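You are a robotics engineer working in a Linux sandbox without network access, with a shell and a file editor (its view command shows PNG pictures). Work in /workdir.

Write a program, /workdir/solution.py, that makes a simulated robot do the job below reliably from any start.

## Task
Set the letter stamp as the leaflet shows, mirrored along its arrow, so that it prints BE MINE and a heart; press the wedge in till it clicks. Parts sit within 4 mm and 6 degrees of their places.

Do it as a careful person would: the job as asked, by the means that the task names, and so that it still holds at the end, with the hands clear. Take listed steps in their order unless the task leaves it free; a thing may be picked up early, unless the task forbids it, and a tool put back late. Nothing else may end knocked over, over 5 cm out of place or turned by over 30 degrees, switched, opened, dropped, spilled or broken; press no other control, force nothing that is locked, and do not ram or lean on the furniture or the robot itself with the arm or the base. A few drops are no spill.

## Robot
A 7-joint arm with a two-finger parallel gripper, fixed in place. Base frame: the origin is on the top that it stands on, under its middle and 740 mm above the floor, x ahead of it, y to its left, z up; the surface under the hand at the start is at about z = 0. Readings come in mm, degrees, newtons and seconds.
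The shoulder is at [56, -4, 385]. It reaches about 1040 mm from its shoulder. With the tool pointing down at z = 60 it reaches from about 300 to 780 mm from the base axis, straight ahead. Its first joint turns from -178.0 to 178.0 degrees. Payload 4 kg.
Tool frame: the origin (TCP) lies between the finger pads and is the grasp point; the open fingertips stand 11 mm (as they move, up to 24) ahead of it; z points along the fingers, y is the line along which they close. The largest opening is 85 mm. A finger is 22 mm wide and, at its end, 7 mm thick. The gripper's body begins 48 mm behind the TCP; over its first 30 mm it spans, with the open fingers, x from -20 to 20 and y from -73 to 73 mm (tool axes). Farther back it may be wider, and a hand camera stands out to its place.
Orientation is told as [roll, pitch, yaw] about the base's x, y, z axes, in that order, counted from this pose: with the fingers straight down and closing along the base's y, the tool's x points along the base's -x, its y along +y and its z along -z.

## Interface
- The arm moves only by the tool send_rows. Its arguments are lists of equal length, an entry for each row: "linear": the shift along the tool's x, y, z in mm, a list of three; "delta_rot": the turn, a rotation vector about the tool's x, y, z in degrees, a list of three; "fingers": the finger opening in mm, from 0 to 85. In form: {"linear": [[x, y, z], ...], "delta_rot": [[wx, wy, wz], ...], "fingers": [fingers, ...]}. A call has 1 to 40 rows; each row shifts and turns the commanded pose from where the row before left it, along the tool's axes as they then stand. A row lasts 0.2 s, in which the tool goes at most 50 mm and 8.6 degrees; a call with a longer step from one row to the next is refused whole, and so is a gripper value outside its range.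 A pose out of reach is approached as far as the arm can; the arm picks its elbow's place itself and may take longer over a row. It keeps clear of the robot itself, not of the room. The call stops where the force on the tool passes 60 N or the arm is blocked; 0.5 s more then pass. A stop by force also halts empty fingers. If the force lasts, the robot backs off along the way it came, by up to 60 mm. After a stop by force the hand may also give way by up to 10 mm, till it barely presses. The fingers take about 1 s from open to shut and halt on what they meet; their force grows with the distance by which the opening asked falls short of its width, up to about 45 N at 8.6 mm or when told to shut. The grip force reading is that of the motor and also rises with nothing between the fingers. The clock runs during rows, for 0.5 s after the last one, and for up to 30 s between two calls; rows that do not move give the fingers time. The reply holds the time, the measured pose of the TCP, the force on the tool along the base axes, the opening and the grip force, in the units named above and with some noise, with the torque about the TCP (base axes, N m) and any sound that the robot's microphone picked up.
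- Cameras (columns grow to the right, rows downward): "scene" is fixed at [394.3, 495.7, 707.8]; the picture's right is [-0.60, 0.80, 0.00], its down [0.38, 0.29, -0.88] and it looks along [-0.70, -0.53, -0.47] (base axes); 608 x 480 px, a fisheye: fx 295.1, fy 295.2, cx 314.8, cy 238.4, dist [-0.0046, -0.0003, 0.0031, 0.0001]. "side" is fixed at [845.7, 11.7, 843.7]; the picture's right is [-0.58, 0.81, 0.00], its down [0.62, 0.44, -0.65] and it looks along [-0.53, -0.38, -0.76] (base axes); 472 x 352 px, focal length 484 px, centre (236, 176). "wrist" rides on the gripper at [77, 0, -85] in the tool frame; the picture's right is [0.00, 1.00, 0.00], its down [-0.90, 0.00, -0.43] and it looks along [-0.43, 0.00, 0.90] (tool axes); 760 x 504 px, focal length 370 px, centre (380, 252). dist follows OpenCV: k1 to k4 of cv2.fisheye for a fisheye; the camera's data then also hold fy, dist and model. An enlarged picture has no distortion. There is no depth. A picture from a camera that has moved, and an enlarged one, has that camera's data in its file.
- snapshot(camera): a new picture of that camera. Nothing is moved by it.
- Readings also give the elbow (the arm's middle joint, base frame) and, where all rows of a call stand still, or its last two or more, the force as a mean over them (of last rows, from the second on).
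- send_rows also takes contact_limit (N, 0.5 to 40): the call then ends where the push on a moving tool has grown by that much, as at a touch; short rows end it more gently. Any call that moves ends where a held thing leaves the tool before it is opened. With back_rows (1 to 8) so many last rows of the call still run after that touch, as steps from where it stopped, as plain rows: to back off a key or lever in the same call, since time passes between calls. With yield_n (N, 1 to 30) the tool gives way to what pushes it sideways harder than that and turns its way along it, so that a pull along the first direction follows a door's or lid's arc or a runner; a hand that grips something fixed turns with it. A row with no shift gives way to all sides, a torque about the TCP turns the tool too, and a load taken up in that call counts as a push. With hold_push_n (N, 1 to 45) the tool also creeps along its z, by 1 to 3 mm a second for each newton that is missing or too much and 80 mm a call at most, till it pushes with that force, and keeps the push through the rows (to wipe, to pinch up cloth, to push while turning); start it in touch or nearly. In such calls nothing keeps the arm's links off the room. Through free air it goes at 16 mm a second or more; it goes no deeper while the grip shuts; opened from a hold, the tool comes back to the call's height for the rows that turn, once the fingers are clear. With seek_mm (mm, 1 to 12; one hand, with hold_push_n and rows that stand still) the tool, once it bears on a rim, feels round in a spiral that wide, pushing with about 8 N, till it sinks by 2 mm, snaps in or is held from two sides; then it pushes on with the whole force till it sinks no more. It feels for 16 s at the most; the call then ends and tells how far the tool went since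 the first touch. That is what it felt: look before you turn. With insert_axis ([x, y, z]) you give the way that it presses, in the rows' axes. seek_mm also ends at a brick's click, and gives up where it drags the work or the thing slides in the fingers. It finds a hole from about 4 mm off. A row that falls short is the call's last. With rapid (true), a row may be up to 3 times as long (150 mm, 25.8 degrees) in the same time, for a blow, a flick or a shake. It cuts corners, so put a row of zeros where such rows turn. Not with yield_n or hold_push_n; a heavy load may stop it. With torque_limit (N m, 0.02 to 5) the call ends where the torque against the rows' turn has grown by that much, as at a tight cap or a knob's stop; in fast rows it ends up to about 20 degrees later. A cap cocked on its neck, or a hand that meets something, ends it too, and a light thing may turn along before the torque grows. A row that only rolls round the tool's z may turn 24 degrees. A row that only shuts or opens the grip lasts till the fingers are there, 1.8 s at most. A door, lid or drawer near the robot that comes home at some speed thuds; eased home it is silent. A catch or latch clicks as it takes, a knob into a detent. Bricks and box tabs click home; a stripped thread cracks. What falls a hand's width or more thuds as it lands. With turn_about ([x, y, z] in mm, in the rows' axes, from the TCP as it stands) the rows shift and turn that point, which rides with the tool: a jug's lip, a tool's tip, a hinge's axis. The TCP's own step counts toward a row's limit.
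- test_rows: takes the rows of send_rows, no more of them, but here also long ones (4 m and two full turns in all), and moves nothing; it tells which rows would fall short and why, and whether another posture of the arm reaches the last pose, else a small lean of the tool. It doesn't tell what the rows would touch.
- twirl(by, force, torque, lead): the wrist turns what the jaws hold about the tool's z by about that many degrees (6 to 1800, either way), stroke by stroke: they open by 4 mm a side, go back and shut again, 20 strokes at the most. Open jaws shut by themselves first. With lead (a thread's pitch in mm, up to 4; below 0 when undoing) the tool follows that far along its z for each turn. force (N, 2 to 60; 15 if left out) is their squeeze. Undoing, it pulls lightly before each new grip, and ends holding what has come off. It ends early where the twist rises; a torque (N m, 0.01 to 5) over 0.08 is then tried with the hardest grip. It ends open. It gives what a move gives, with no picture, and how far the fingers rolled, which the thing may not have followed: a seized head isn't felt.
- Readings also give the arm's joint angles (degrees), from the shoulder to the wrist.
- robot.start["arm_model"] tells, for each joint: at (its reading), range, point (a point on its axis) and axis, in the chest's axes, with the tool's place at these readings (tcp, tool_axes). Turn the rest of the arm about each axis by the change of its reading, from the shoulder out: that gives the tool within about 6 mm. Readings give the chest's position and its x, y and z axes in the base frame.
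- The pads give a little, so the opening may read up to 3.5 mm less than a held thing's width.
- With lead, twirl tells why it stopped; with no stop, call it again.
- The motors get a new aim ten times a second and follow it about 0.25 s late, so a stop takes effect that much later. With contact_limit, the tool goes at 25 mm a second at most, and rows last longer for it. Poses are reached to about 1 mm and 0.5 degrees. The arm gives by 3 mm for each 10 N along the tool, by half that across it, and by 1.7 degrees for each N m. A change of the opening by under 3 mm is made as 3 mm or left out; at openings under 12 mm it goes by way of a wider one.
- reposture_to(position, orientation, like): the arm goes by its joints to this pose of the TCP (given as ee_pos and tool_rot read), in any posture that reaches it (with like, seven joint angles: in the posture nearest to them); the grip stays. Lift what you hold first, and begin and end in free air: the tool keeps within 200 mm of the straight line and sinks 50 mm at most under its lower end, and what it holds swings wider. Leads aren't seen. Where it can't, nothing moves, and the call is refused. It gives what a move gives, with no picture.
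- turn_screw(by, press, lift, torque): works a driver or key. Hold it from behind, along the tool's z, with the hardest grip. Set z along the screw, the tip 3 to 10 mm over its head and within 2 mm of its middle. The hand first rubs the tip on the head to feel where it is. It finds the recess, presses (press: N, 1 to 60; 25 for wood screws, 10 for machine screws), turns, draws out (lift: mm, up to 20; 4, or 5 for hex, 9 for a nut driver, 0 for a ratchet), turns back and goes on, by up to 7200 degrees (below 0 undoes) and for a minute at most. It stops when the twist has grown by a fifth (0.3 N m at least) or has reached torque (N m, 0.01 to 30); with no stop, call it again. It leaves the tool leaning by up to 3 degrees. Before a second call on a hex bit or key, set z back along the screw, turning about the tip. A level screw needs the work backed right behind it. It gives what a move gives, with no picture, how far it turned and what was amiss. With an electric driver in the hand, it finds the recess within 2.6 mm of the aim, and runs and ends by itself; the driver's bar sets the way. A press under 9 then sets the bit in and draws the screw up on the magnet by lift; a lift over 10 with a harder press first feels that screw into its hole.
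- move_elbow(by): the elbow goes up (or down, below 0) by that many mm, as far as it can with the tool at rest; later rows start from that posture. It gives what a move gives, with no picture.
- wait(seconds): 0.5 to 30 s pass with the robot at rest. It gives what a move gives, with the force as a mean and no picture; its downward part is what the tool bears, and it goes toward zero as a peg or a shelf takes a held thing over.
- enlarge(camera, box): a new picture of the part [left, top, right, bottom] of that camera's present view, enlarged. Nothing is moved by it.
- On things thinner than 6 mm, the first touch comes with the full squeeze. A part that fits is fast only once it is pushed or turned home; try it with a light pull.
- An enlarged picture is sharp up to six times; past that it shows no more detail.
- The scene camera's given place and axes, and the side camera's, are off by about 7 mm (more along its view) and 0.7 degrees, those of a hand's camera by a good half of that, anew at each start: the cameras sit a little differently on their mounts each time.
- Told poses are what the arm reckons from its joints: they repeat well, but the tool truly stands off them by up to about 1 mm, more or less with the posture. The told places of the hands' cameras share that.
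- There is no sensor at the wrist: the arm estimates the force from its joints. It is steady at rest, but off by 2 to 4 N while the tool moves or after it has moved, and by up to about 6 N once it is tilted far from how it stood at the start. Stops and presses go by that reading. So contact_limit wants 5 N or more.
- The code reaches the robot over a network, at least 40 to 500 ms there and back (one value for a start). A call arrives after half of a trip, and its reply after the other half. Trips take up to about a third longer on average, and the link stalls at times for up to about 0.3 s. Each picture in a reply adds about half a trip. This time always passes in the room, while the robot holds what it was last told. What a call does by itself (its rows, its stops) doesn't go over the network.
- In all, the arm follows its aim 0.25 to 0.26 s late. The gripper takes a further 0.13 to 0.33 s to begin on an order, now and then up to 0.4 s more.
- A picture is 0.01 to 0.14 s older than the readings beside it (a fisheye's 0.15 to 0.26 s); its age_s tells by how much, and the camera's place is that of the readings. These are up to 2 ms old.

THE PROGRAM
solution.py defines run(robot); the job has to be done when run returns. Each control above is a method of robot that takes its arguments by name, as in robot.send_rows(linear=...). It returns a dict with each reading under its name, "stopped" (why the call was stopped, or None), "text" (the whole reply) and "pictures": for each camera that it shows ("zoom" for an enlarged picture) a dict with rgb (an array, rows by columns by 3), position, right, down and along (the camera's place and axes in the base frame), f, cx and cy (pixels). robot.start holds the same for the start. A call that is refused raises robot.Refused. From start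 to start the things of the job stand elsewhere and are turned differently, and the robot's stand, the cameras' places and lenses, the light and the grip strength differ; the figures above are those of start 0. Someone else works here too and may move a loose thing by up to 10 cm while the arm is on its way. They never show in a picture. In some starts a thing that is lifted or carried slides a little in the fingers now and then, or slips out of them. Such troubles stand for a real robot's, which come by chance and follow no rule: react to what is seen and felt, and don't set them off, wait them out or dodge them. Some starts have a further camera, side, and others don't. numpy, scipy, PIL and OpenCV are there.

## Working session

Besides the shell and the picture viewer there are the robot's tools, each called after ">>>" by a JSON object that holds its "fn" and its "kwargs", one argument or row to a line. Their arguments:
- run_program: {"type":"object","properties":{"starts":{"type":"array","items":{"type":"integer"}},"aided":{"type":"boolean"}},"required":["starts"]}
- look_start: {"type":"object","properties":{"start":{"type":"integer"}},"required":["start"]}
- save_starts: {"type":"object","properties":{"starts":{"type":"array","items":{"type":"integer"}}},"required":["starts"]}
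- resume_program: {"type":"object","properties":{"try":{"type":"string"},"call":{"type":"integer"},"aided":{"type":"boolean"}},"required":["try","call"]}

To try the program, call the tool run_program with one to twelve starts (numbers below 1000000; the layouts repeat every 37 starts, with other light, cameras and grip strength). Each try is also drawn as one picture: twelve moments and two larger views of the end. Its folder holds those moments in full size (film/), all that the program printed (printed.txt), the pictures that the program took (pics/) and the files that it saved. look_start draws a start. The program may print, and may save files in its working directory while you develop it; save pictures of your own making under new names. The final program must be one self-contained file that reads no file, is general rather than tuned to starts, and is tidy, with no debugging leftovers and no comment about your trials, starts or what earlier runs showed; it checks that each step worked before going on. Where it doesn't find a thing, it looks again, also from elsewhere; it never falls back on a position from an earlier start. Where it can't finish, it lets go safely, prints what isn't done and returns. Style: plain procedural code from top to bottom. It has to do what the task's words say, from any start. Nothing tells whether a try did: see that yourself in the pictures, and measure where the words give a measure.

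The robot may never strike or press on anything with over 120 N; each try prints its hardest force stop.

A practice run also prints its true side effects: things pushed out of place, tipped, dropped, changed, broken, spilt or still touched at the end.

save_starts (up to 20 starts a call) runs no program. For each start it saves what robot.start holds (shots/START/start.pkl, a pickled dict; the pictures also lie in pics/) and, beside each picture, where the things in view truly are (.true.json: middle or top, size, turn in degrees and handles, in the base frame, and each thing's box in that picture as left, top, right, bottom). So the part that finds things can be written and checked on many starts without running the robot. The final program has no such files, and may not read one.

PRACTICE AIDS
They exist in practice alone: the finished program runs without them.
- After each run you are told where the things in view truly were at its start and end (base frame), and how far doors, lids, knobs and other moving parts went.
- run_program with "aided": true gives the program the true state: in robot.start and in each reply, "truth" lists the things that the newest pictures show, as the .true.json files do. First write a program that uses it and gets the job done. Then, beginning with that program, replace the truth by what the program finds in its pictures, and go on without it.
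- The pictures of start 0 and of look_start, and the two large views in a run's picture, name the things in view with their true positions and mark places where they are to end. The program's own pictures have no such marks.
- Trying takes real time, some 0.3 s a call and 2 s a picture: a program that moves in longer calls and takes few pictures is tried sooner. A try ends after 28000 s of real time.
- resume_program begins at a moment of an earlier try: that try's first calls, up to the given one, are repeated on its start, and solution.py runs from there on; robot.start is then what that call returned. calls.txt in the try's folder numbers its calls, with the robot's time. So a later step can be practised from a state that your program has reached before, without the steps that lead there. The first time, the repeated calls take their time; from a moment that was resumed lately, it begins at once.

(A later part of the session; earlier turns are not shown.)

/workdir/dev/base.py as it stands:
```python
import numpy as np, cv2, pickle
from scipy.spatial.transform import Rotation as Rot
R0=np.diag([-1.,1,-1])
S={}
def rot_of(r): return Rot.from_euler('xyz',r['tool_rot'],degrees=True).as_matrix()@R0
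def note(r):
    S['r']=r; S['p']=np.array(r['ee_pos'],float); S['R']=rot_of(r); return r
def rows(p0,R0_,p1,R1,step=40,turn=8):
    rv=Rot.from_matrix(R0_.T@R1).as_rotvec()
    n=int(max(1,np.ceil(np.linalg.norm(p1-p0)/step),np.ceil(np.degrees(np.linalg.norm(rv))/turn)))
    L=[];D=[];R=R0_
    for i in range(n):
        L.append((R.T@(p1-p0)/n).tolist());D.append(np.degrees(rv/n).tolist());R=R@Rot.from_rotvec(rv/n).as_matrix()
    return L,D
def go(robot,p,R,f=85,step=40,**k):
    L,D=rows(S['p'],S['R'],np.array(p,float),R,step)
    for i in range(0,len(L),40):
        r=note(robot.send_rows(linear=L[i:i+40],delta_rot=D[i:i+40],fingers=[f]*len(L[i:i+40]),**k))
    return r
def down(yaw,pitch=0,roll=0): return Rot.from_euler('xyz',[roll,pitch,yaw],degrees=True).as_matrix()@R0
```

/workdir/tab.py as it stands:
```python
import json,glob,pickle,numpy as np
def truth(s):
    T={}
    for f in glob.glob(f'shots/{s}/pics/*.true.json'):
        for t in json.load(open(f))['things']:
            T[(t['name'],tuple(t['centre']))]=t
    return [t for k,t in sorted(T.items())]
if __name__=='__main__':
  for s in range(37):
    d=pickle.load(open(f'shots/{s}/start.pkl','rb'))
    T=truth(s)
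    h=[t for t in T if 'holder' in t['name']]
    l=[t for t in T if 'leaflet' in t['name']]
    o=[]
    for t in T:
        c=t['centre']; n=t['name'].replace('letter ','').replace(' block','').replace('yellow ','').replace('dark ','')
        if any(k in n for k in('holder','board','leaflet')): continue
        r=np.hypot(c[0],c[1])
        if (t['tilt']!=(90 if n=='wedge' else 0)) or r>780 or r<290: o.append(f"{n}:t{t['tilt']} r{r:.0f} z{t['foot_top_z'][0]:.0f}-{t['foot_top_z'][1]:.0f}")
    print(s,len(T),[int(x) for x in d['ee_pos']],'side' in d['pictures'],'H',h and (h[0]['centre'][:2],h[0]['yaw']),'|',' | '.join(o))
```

View /workdir/pics/all_wrist0.png

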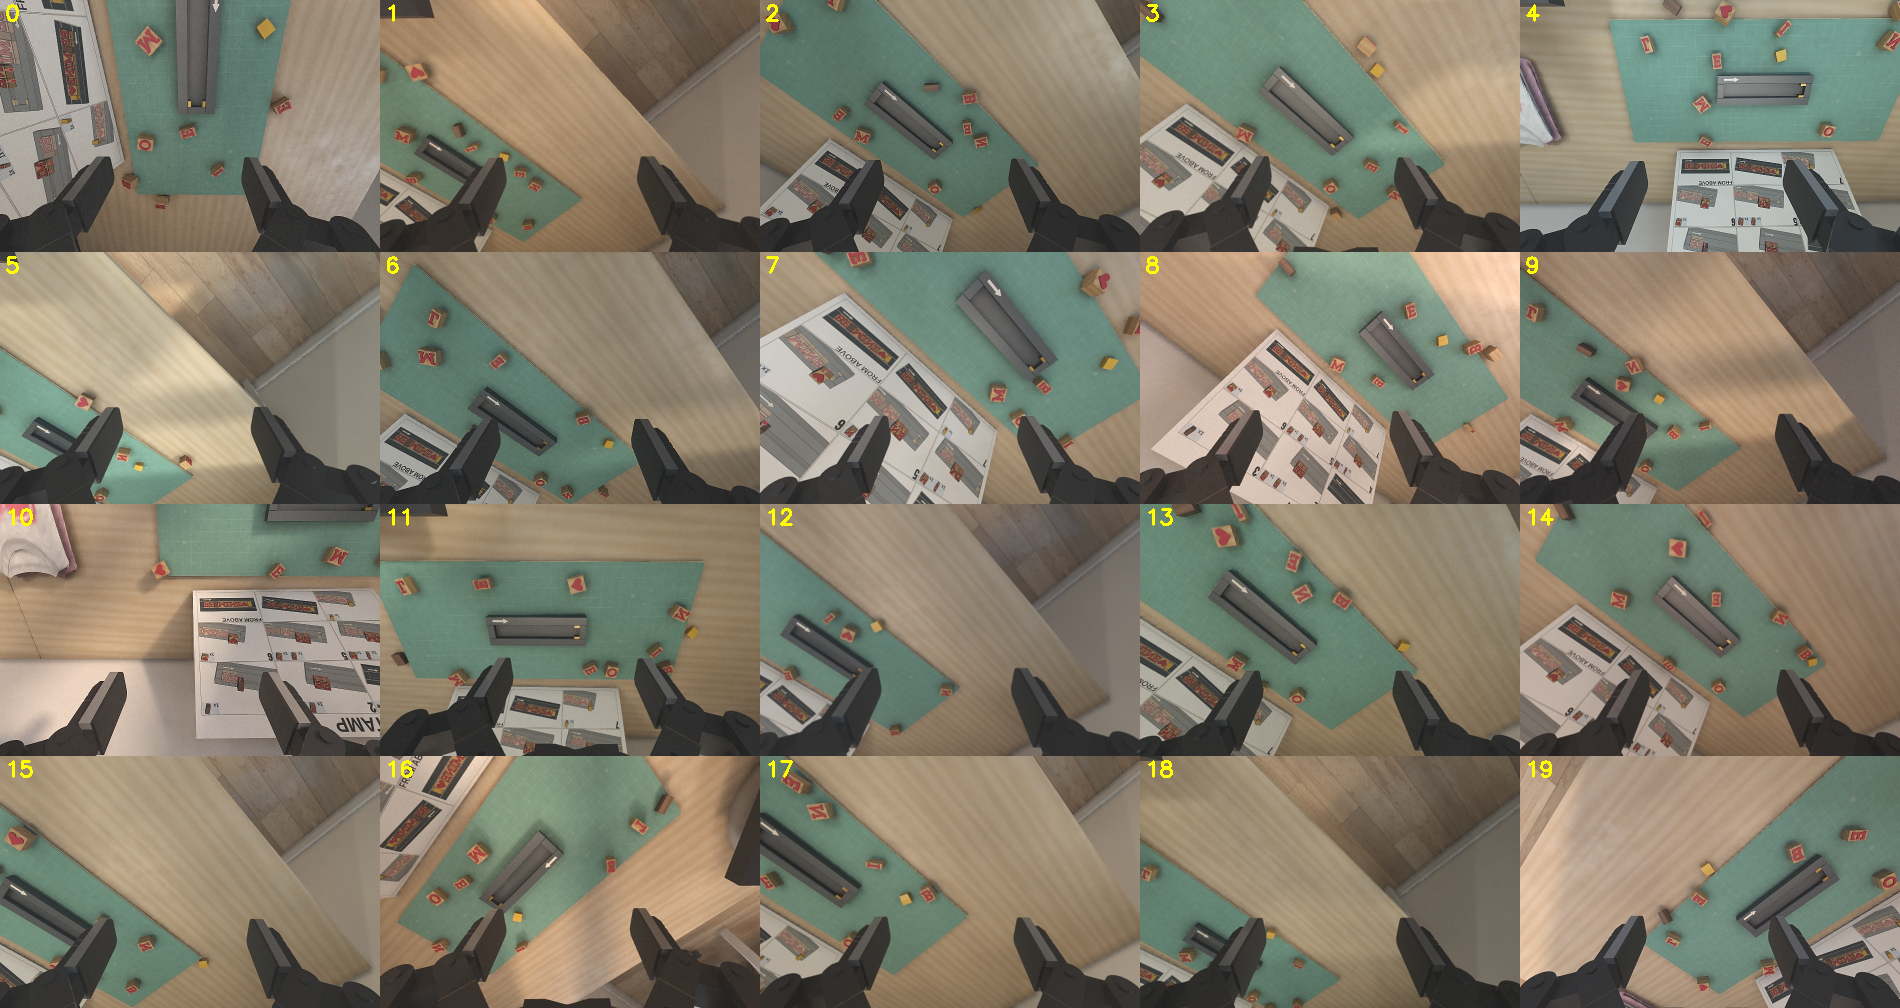

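View /workdir/pics/all_scene0.png

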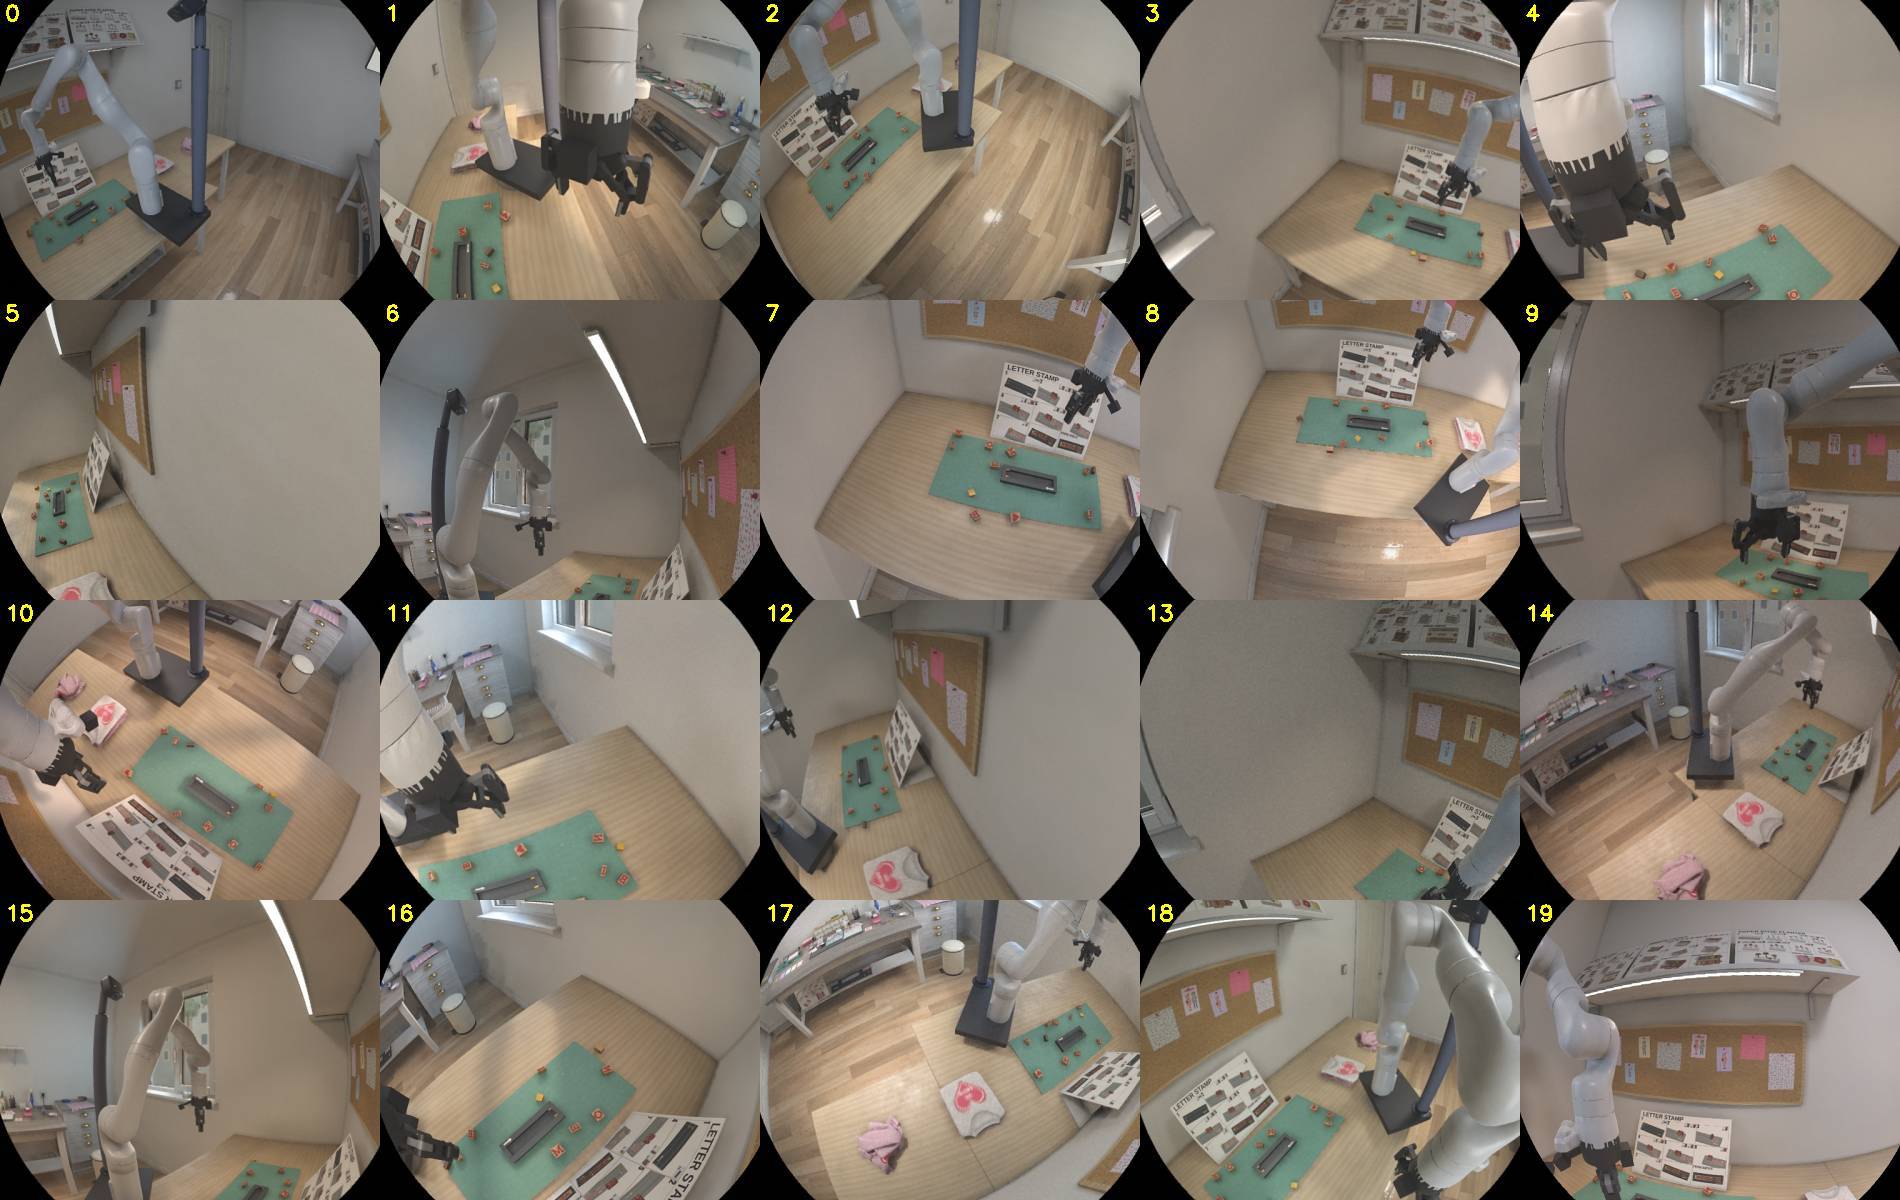

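View /workdir/pics/all_side0.png

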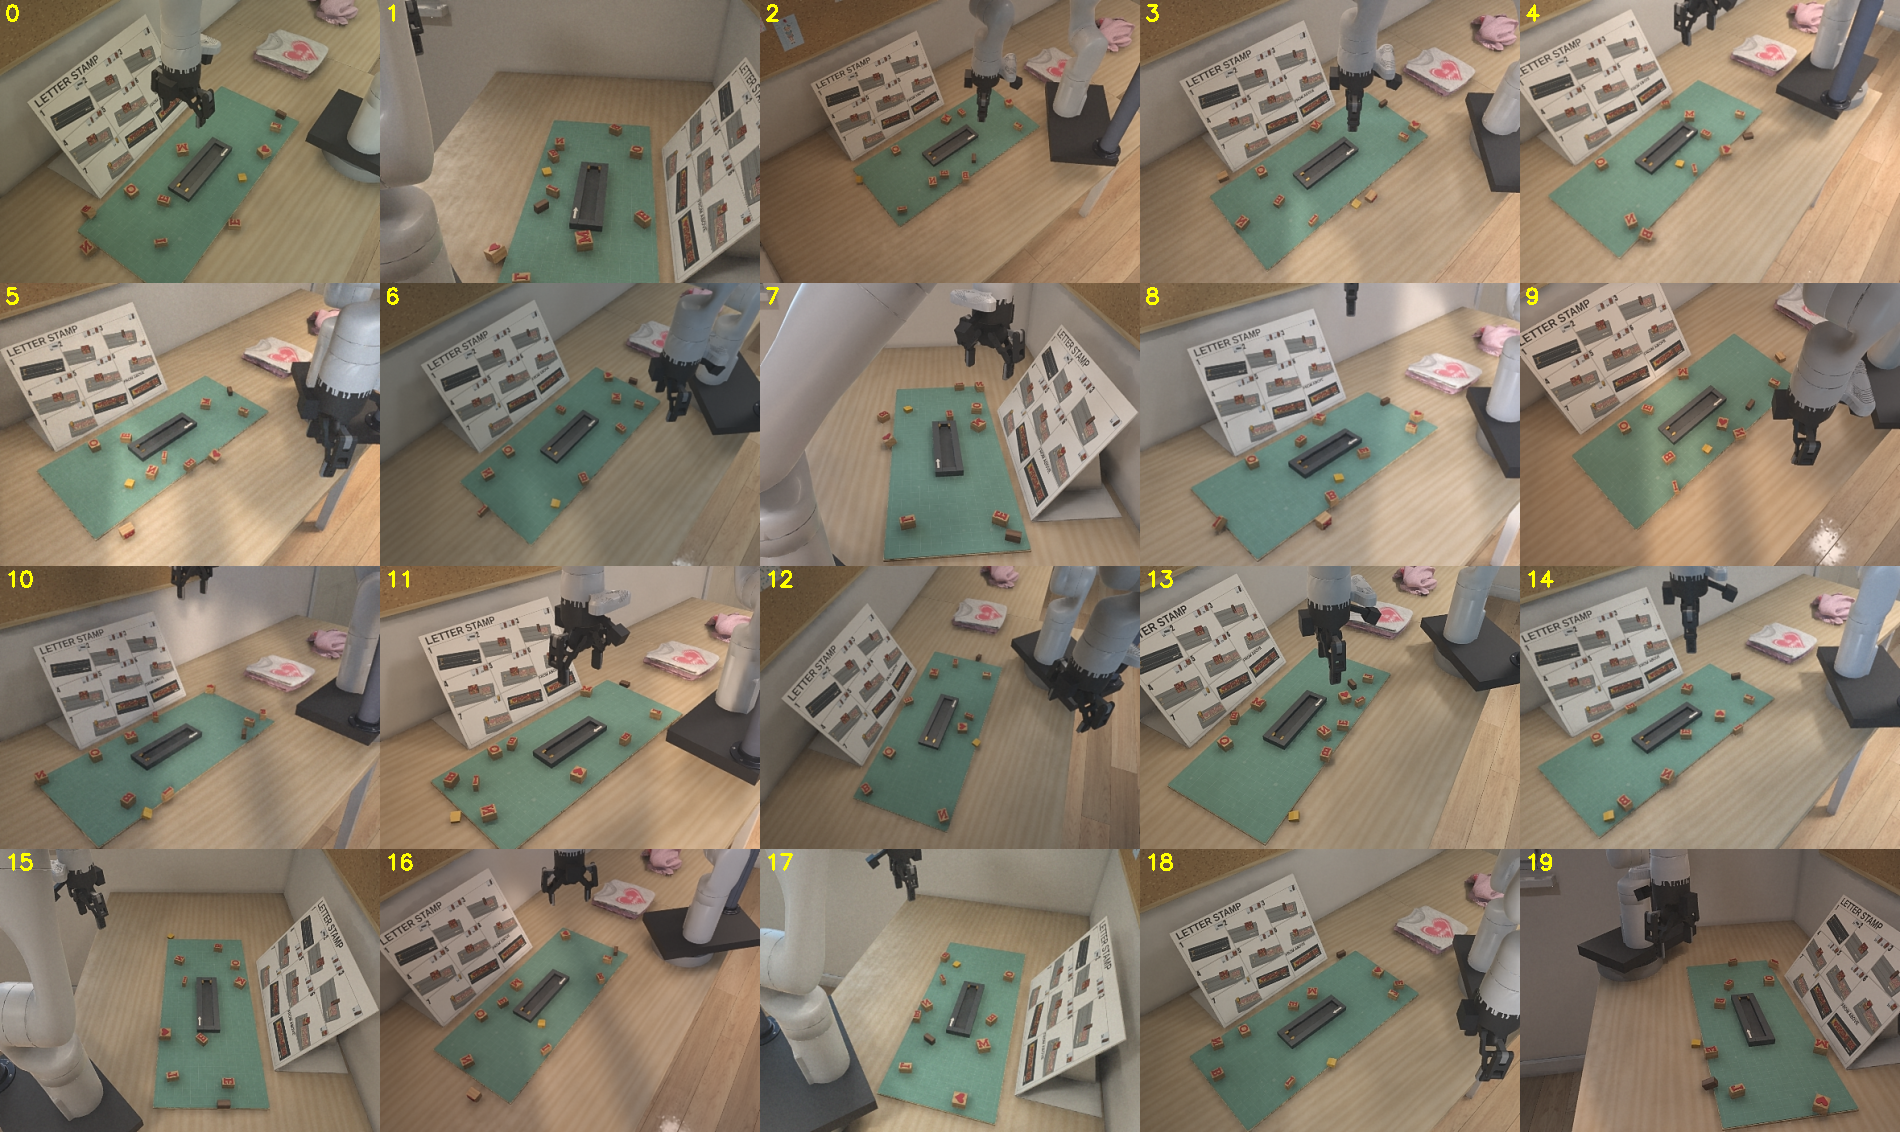

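View /workdir/pics/all_wrist1.png

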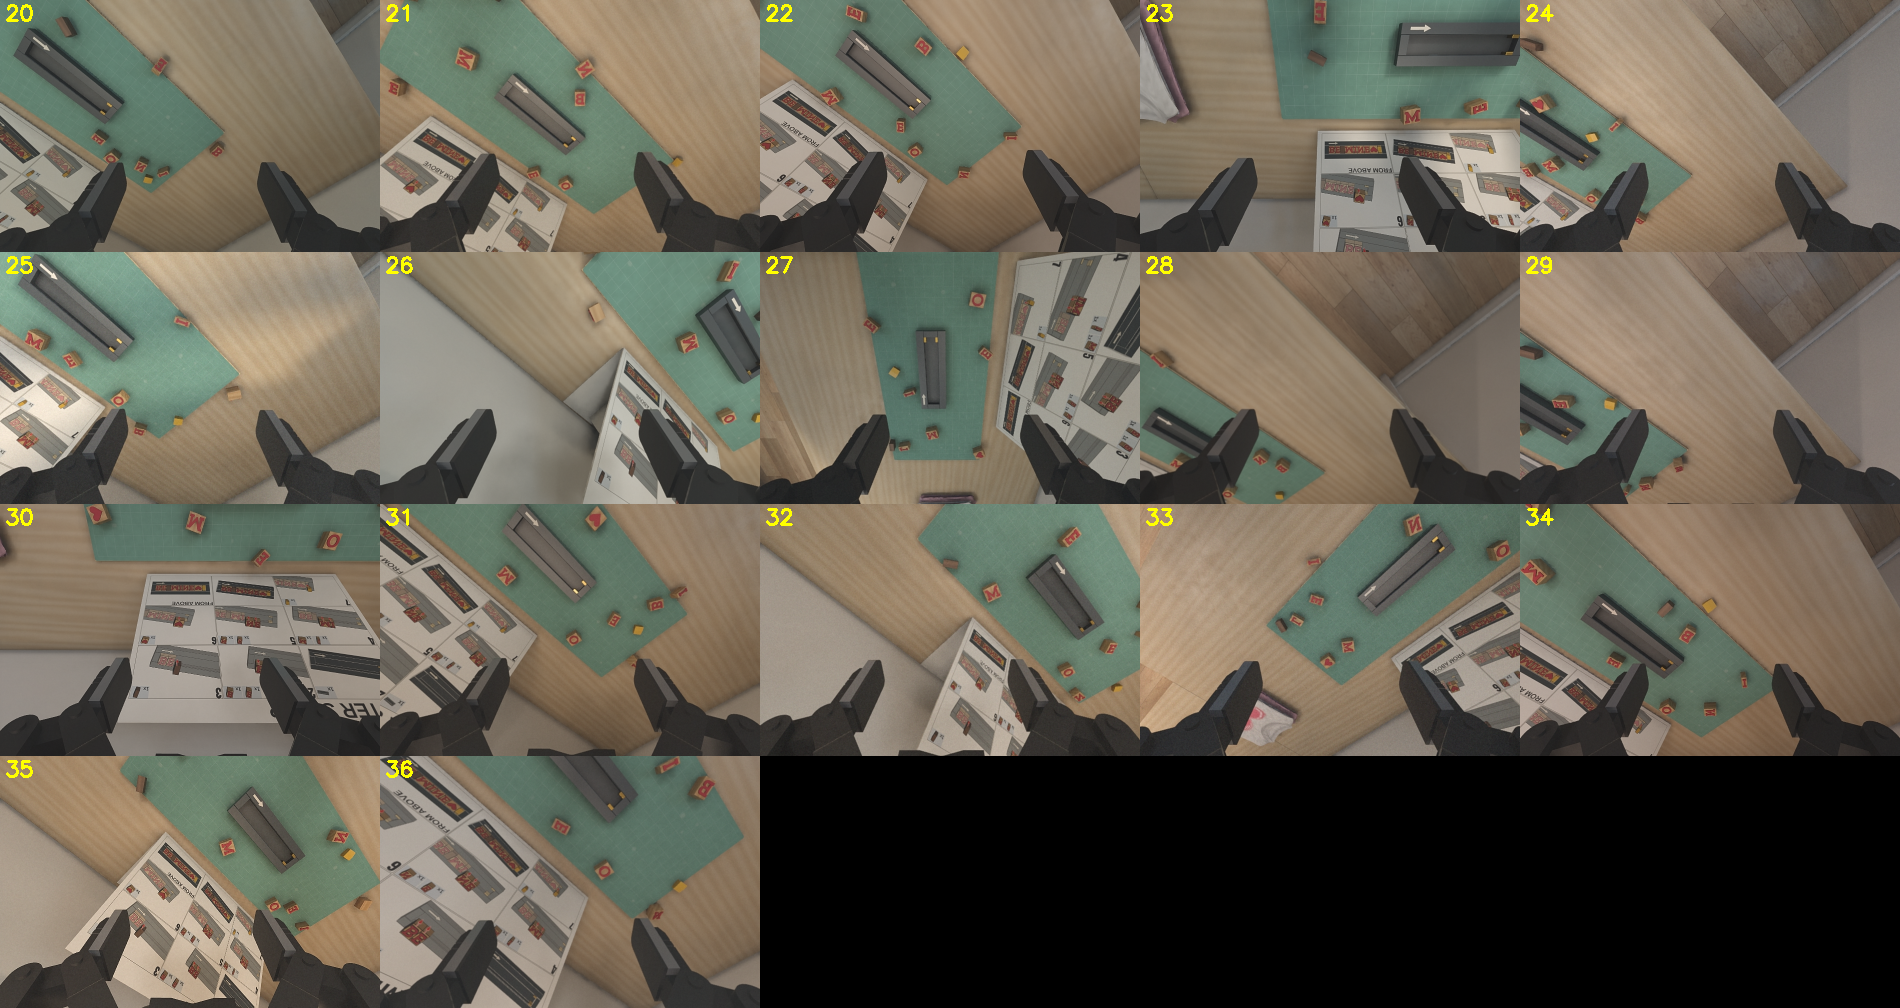

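View /workdir/pics/all_side1.png

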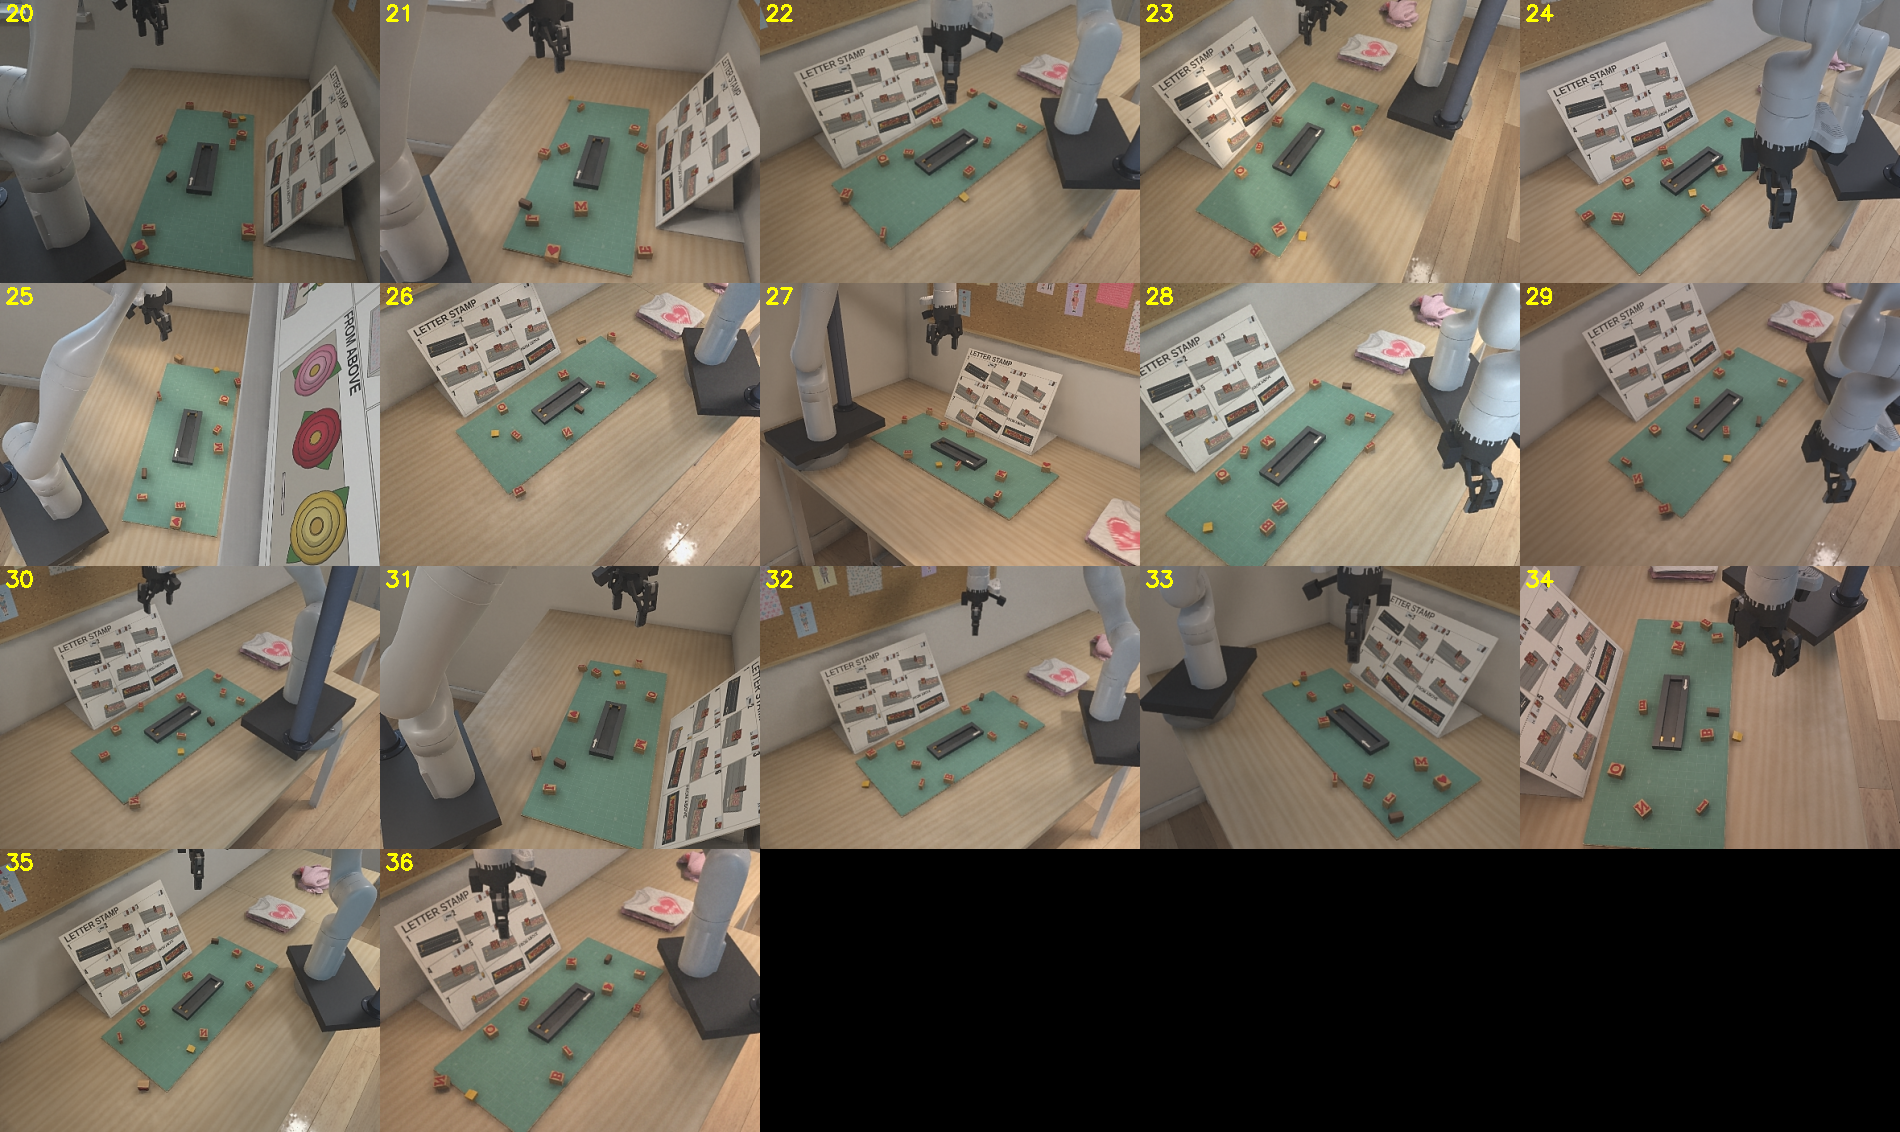

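```bash
cd /workdir; python3 - <<'E'
from tab import *
# positions in holder frame
for s in range(37):
    T=truth(s); d=pickle.load(open(f'shots/{s}/start.pkl','rb'))
    h=[t for t in T if 'holder' in t['name']]
    if not h: continue
    h=h[0]; a=np.radians(h['yaw']); R=np.array([[np.cos(a),np.sin(a)],[-np.sin(a),np.cos(a)]])
    o=[]
    f=lambda c:'%d,%d'%tuple(R@(np.array(c[:2])-h['centre'][:2]))
    for t in T:
        n=t['name'].replace('letter ','').replace(' block','').replace('yellow ','').replace('dark ','').split()[-1][:3]
        if n in('hol',): continue
        o.append(f"{n}:{f(t['centre'])}"+(f"/{(t['yaw']-h['yaw']+180)%360-180:.0f}" if n in('boa','lea') else ''))
    print(s,'base',f([0,0]),'cam',f(d['pictures']['scene']['position']),int(d['pictures']['scene']['position'][2]),' '.join(o))
E
```

```text
0 base 321,-324 cam -73,-820 707 spa:301,-81 boa:-2,0/0 hea:143,-110 b:-272,147 e:-90,-159 e:-141,15 i:-234,-48 l:243,-94 m:17,76 n:-339,81 o:-167,99 lea:-19,262/2 wed:36,-105
2 base 421,-224 cam -69,-646 704 spa:23,-96 boa:-1,0/0 hea:300,10 b:-49,-137 e:127,89 e:-97,-84 i:-282,-102 l:243,-94 m:61,99 n:-146,-84 o:-166,100 wed:-326,86
3 base 470,-325 cam -147,-623 707 spa:308,50 boa:-2,0/0 hea:304,-88 b:-258,168 e:16,-169 e:-187,-13 i:-154,-120 l:242,-95 m:66,125 n:-296,1 o:-166,100 lea:-16,261/0 wed:-30,-157
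4 base 571,-275 cam 67,118 547 spa:190,-163 boa:-2,0/0 hea:90,-148 b:-245,-152 e:105,-63 e:131,127 i:-22,-121 l:243,-95 m:138,29 n:-241,-97 lea:-1,262/0 wed:-29,-72
6 base 471,-275 cam 662,230 553 spa:339,-12 boa:-1,0/0 hea:289,62 b:-96,-127 e:120,-106 e:58,89 i:-337,19 l:243,-94 m:218,-20 n:-257,87 wed:-200,-114
7 base 471,-275 cam -166,-340 545 spa:292,108 boa:-1,0/0 hea:-36,-146 b:-154,-168 e:250,91 e:-132,17 i:-299,62 l:243,-94 m:-81,92 n:-293,126 o:-166,99 lea:38,255/-1 wed:-185,-99
8 base 421,-325 cam -88,-519 704 spa:300,48 boa:-1,0/0 hea:302,-70 b:-107,-131 e:63,-74 e:-21,79 i:-329,-14 l:243,-95 m:84,119 n:-161,-162 lea:32,260/0 wed:-45,-91
9 base 521,-324 cam 126,-636 551 spa:137,-94 boa:-2,0/0 hea:33,-83 b:-141,-56 e:345,-36 e:-83,100 i:-183,-129 m:76,125 n:43,-138 wed:-49,-106
11 base 321,-325 cam -181,70 545 spa:335,80 boa:-2,0/0 hea:-82,-100 b:-292,94 e:95,-100 e:-117,95 i:-259,46 l:243,-95 m:200,125 n:-291,-42 o:-167,100 lea:16,264/-1 wed:-338,7
13 base 521,-324 cam -121,-390 708 spa:197,-64 boa:-2,0/0 hea:133,-74 b:-70,-132 e:34,-122 e:-86,139 i:139,-119 l:243,-94 m:-11,118 n:-12,-92 o:-166,100 lea:-4,275/0 wed:-241,-154
14 base 521,-324 cam 941,166 706 spa:309,13 boa:-2,0/0 hea:127,-79 b:-235,-118 e:9,-62 e:-27,135 i:127,-148 l:243,-94 m:149,80 n:-120,-131 o:-166,100 lea:6,265/0 wed:-279,-116
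15 base 370,-325 cam 562,178 552 spa:311,28 boa:-2,0/0 hea:116,-120 b:-257,46 e:259,43 e:133,-20 i:-86,-71 m:-83,107 n:-188,-91 wed:-337,-130
16 base 471,-275 cam -26,146 544 spa:298,-97 boa:-1,0/0 hea:270,96 b:-354,-50 e:155,-118 e:-94,77 i:-154,-128 l:243,-95 m:-14,89 n:-298,24 o:-166,99 lea:-41,267/-1 wed:-88,-64
17 base 371,-275 cam 687,110 704 spa:142,-67 boa:-1,0/0 hea:290,53 b:-210,-125 e:76,-124 e:33,78 i:-95,-101 m:127,73 n:26,-113 o:-166,100 wed:-187,-79
19 base -379,-325 cam 255,-387 551 spa:210,-146 boa:-2,0/0 hea:304,62 b:-72,-71 e:-164,-26 e:119,-129 i:-301,16 l:242,-95 m:144,132 n:-272,148 o:-167,99 wed:67,-156
20 base 371,-275 cam 683,120 706 spa:57,-81 boa:-1,0/0 hea:296,-99 b:-341,-95 e:-108,-148 e:-113,74 i:-288,45 m:214,126 n:-233,67 o:-166,100 wed:-278,97
21 base 471,-275 cam 663,229 552 spa:200,-127 boa:-1,0/0 hea:314,-26 b:-25,-90 e:261,159 e:-82,130 i:-255,-89 l:243,-94 m:183,4 n:9,-138 o:-166,99 lea:-28,270/2 wed:-332,-144
22 base 321,-275 cam 632,118 708 spa:272,53 boa:-1,0/0 hea:279,159 b:-16,-108 e:113,-61 e:-94,67 i:-313,-102 m:65,119 n:-313,62 o:-166,99 wed:-84,-154
23 base 421,-325 cam -226,-102 704 spa:240,19 boa:-2,0/0 hea:150,-128 b:-335,-82 e:233,-47 e:-62,109 i:-60,-155 l:243,-95 m:61,125 n:-263,-100 lea:34,263/0 wed:-246,-159
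25 base 370,-325 cam 686,66 704 spa:161,-108 boa:-2,0/0 hea:301,19 b:-258,138 e:249,21 e:-38,92 i:-147,-130 m:33,106 n:-348,-98 o:-167,99 wed:-311,52
27 base -379,-325 cam -162,-819 707 spa:241,-132 boa:-2,0/0 hea:270,133 b:-314,28 e:-116,-129 e:-52,127 i:54,-61 m:191,-8 n:-297,152 o:-167,100 lea:-28,275/0 wed:-1,-95
30 base 321,-325 cam 963,-103 710 spa:90,-91 boa:-2,0/0 hea:285,53 b:-262,32 e:233,-20 e:-33,132 i:-32,-73 l:243,-95 m:102,69 n:-299,-160 o:-167,100 lea:-1,263/0 wed:-76,-116
31 base 370,-325 cam 565,178 546 spa:161,-96 boa:-2,0/0 hea:-12,-111 b:-236,-96 e:143,-168 e:-197,-4 i:-253,-149 m:45,94 n:-337,35 o:-167,99 lea:109,262/-1 wed:-265,-28
32 base 470,-325 cam -37,-515 549 spa:238,125 boa:-2,0/0 hea:329,33 b:-132,-123 e:110,-67 e:-176,-11 i:-210,-86 l:242,-95 m:133,103 n:-267,123 lea:-95,269/0 wed:-342,31
33 base -379,-325 cam 238,-622 707 spa:282,-111 boa:-2,0/0 hea:275,41 b:-312,16 e:-195,-25 e:172,-96 i:118,-156 l:242,-95 m:205,43 n:-68,-64 wed:-293,-24
34 base 420,-275 cam 736,108 545 spa:0,-97 boa:-2,0/0 hea:277,19 b:-65,-87 e:291,-60 e:2,70 i:-236,-90 l:242,-95 m:199,7 n:-248,30 o:-166,100 wed:-57,-157
35 base 321,-325 cam 514,187 546 spa:267,124 boa:-1,0/0 hea:259,14 b:-349,-77 e:146,-113 e:-210,70 i:-288,82 l:243,-94 m:43,84 n:-117,-110 o:-166,100 lea:-40,263/-1 wed:-179,-110
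36 base 321,-275 cam 518,229 545 spa:250,16 boa:-1,0/0 hea:139,-53 b:-172,-115 e:123,-155 e:-44,98 i:-102,-92 m:164,92 n:-335,87 o:-166,99 lea:9,268/0 wed:-316,11
```

```bash
cd /workdir; cat >> dev/base.py <<'E'
CAM_P=np.array([77.,0,-85]); _a=np.radians(25.5)
CAM_R=np.array([[0,1,0],[-np.cos(_a),0,-np.sin(_a)],[-np.sin(_a),0,np.cos(_a)]]).T
def cam_now(): return S['p']+S['R']@CAM_P, S['R']@CAM_R
def zoom_at(robot,P,half):
    c,R=cam_now(); q=R.T@(np.array(P,float)-c); u=380+369.9*q[0]/q[2]; v=252+369.9*q[1]/q[2]
    h=max(42,369.9*half/q[2]); w=h*760/504
    u=np.clip(u,w,760-w); v=np.clip(v,h,504-h)
    return robot.enlarge(camera='wrist',box=[int(u-w),int(v-h),int(u+w),int(v+h)])['pictures']['zoom']
def view_pose(P,yaw,dist,off,pitch=0):
    R=down(yaw,pitch); a=np.radians(off)
    d=R@np.array([-np.sin(a),0,np.cos(a)])
    return np.array(P,float)-d*dist-R@CAM_P,R
def settle(robot,n=2,f=85):
    return note(robot.send_rows(linear=[[0,0,0]]*n,delta_rot=[[0,0,0]]*n,fingers=[f]*n))
E
cat dev/base.py > solution.py; cat >> solution.py <<'E'
def run(robot):
    note(robot.start)
    out={}
    def shot(name,P,yaw,dist,off,half,pitch=0):
        p,R=view_pose(P,yaw,dist,off,pitch)
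        r=go(robot,p,R); a=r['ee_pos'],r['tool_rot']
        r=settle(robot); b=r['ee_pos'],r['tool_rot']
        r=settle(robot); print(name,np.round(p,1),yaw,a,b,r['ee_pos'],r['tool_rot'],r['joint angles'])
        z=zoom_at(robot,P,half); z['tcp']=r['ee_pos']; z['rot']=r['tool_rot']; out[name]=z
    W=[285,-220,14]
    for y in (-90,-47,0,43,-137):
        shot(f'wedge{y}',W,y,190,20,20,-15)
    for y in (-90,0,45):
        shot(f'clip{y}',[405,-325,20],y,160,0,25)
        shot(f'clipb{y}',[405,-325,20],y,190,20,25,-15)
    for y in (-90,0):
        shot(f'arrow{y}',[245,-325,20],y,160,0,38)
    pickle.dump(out,open('out.pkl','wb'))
E
```

```text
(no output)
```

>>> {"fn": "run_program", "kwargs": {
  "starts": [0]
}}

```text
start 0: the program ran to its end; ended at 66 s after 52 calls; force stops 0; side effects: none; picture: runs/005_start0/film.png
truly, at the start (base frame, mm): letter b block middle [593.0, -473.0, 17.0], turned -180.0 degrees; letter e block middle [412.0, -166.0, 12.0], turned 33.0 degrees; dark spacer block middle [20.0, -243.0, 18.0], turned 177.0 degrees; letter m block middle [303.0, -401.0, 20.0], turned -45.0 degrees; letter i block middle [555.0, -277.0, 20.0], turned 46.0 degrees; letter n block middle [660.0, -407.0, 15.0], turned 170.0 degrees; letter e block middle [462.0, -341.0, 20.0], turned 18.0 degrees; heart block middle [178.0, -214.0, 20.0], turned 67.0 degrees; yellow wedge middle [285.0, -220.0, 14.0], turned -137.0 degrees; stamp holder middle [321.0, -325.0, 17.0], turned 180.0 degrees; green project board middle [323.0, -325.0, 4.0], turned 180.0 degrees; letter o block middle [488.0, -425.0, 20.0], turned 170.0 degrees; letter stamp leaflet middle [340.0, -587.0, 133.0], turned -178.0 degrees; letter l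 block middle [78.0, -230.0, 20.0], turned -168.0 degrees
truly, at the end (base frame, mm): letter b block middle [593.0, -473.0, 17.0], turned -180.0 degrees; letter e block middle [412.0, -166.0, 12.0], turned 33.0 degrees; dark spacer block middle [20.0, -243.0, 18.0], turned 177.0 degrees; letter m block middle [303.0, -401.0, 20.0], turned -45.0 degrees; letter i block middle [555.0, -277.0, 20.0], turned 46.0 degrees; letter n block middle [660.0, -407.0, 15.0], turned 170.0 degrees; letter e block middle [462.0, -341.0, 20.0], turned 18.0 degrees; heart block middle [178.0, -214.0, 20.0], turned 67.0 degrees; yellow wedge middle [285.0, -220.0, 14.0], turned -137.0 degrees; stamp holder middle [321.0, -325.0, 17.0], turned 180.0 degrees; green project board middle [323.0, -325.0, 4.0], turned 180.0 degrees; letter o block middle [488.0, -425.0, 20.0], turned 170.0 degrees; letter stamp leaflet middle [340.0, -587.0, 133.0], turned -178.0 degrees; letter l block middle [78.0, -230.0, 20.0], turned -168.0 degrees
, -14.7, -64.9]) ([281.5, -209.9, 107.2], [0.0, -14.8, -65.0]) [281.5, -209.8, 107.1] [0.0, -14.8, -65.0] [-82.6, 82.1, -85.7, 145.1, -79.3, -90.1, -128.1]
wedge0 [ 272.4 -220.   107.5] 0 ([282.2, -212.6, 108.1], [-0.1, -14.2, -57.7]) ([282.2, -212.5, 108.1], [-0.1, -14.2, -57.7]) [282.2, -212.5, 108.1] [-0.1, -14.2, -57.7] [-85.5, 81.7, -85.8, 144.9, -78.7, -87.5, -118.1]
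wedge43 [ 275.8 -228.6  107.5] 43 ([275.8, -228.2, 108.0], [-0.1, -14.9, 43.1]) ([275.7, -228.4, 107.9], [-0.1, -14.8, 43.0]) [275.7, -228.4, 107.9] [-0.1, -14.8, 43.0] [-106.1, 73.0, -76.4, 128.9, -102.3, -55.4, 26.5]
wedge-137 [ 294.2 -211.4  107.5] -137 ([294.8, -211.6, 106.5], [0.1, -15.1, -136.9]) ([294.5, -211.6, 106.6], [0.0, -15.1, -136.8]) [294.5, -211.6, 106.6] [0.0, -15.1, -136.8] [-55.5, 46.7, -38.4, 127.7, -110.8, -44.5, -175.5]
clip-90 [ 405. -402.   95.] -90 ([404.1, -402.2, 94.1], [0.3, 0.4, -90.2]) ([404.2, -401.7, 94.2], [0.3, 0.1, -90.3]) [404.3, -401.8, 94.4] [0.3, 0.1, -90.3] [-82.9, 76.1, -71.6, 87.7, -105.4, -72.4, -90.5]
clipb-90 [ 405.  -312.4  113.5] -90 ([404.9, -312.8, 114.6], [-0.2, -15.0, -89.9]) ([405.1, -312.9, 114.7], [-0.2, -14.9, -89.9]) [405.1, -312.8, 114.6] [-0.2, -14.9, -89.9] [-70.1, 60.5, -58.9, 111.2, -96.3, -60.9, -123.8]
clip0 [ 482. -325.   95.] 0 ([482.1, -324.5, 94.3], [0.0, -0.1, 0.1]) ([482.1, -324.5, 94.3], [0.0, 0.1, 0.1]) [482.1, -324.5, 94.3] [0.0, 0.0, 0.1] [-70.2, 75.2, -69.9, 86.8, -106.8, -71.5, -11.1]
clipb0 [ 392.4 -325.   113.5] 0 ([392.4, -325.0, 114.3], [-0.1, -15.3, 0.0]) ([392.7, -324.9, 113.8], [0.0, -15.0, -0.1]) [392.6, -325.0, 113.8] [0.0, -15.0, -0.1] [-93.7, 72.7, -74.6, 112.1, -96.6, -55.2, -16.3]
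clip45 [ 459.4 -270.6   95. ] 45 ([459.0, -270.8, 94.5], [0.0, -0.1, 45.3]) ([458.9, -270.9, 94.4], [0.0, -0.1, 45.2]) [458.9, -270.9, 94.4] [0.0, -0.1, 45.2] [-71.1, 75.1, -72.7, 98.0, -103.1, -71.3, 22.8]
clipb45 [ 396.1 -333.9  113.5] 45 ([395.9, -333.1, 114.2], [-0.2, -14.9, 45.2]) ([395.8, -333.1, 113.9], [-0.2, -14.9, 45.2]) [395.9, -333.1, 113.9] [-0.2, -14.9, 45.2] [-92.7, 79.8, -80.6, 98.5, -109.1, -68.1, 43.9]
arrow-90 [ 245. -402.   95.] -90 ([245.0, -401.8, 95.3], [0.1, 0.2, -90.2]) ([245.0, -401.7, 95.1], [0.0, 0.2, -90.0]) [245.0, -401.7, 95.2] [0.0, 0.2, -90.0] [-100.0, 63.0, -58.3, 106.1, -112.3, -54.8, -81.1]
arrow0 [ 322. -325.   95.] 0 ([322.2, -325.1, 94.9], [0.1, 0.1, -0.1]) ([322.1, -325.5, 95.1], [0.1, 0.1, -0.2]) [322.1, -325.4, 95.0] [0.1, 0.1, -0.2] [-90.6, 69.3, -68.5, 110.9, -103.5, -63.6, -13.3]
```

```bash
cd /workdir; head -3 runs/005_start0/printed.txt; cat > mont.py <<'E'
import cv2,numpy as np,pickle,sys
def mont(ims,names,cols,path,scale=1.0):
    I=[]
    for im,n in zip(ims,names):
        im=np.ascontiguousarray(im[...,::-1]) 
        if scale!=1: im=cv2.resize(im,None,fx=scale,fy=scale,interpolation=cv2.INTER_AREA)
        cv2.putText(im,str(n),(5,18),0,.6,(0,255,255),1,cv2.LINE_AA); I.append(im)
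    h=max(i.shape[0] for i in I); w=max(i.shape[1] for i in I)
    I=[cv2.copyMakeBorder(i,0,h-i.shape[0],0,w-i.shape[1],0) for i in I]
    while len(I)%cols: I.append(I[0]*0)
    cv2.imwrite(path,np.vstack([np.hstack(I[i:i+cols]) for i in range(0,len(I),cols)]))
E
python3 -c "
from mont import *
o=pickle.load(open('runs/005_start0/out.pkl','rb'))
k=[k for k in o if k!='wedge0']
mont([o[i]['rgb'] for i in k],k,3,'pics/a.png',0.75)"
```

```text
wedge-90 [ 285.  -207.4  107.5] -90 ([285.0, -207.5, 107.2], [-0.1, -15.0, -90.1]) ([284.9, -207.7, 107.3], [-0.1, -15.0, -90.0]) [284.9, -207.6, 107.3] [-0.1, -15.0, -90.0] [-30.6, 37.1, -1.2, 141.9, -65.2, -15.2, -175.0]
wedge-47 [ 276.4 -210.8  107.5] -47 ([281.4, -209.8, 107.1], [0.0, -14.7, -64.9]) ([281.5, -209.9, 107.2], [0.0, -14.8, -65.0]) [281.5, -209.8, 107.1] [0.0, -14.8, -65.0] [-82.6, 82.1, -85.7, 145.1, -79.3, -90.1, -128.1]
wedge0 [ 272.4 -220.   107.5] 0 ([282.2, -212.6, 108.1], [-0.1, -14.2, -57.7]) ([282.2, -212.5, 108.1], [-0.1, -14.2, -57.7]) [282.2, -212.5, 108.1] [-0.1, -14.2, -57.7] [-85.5, 81.7, -85.8, 144.9, -78.7, -87.5, -118.1]
```

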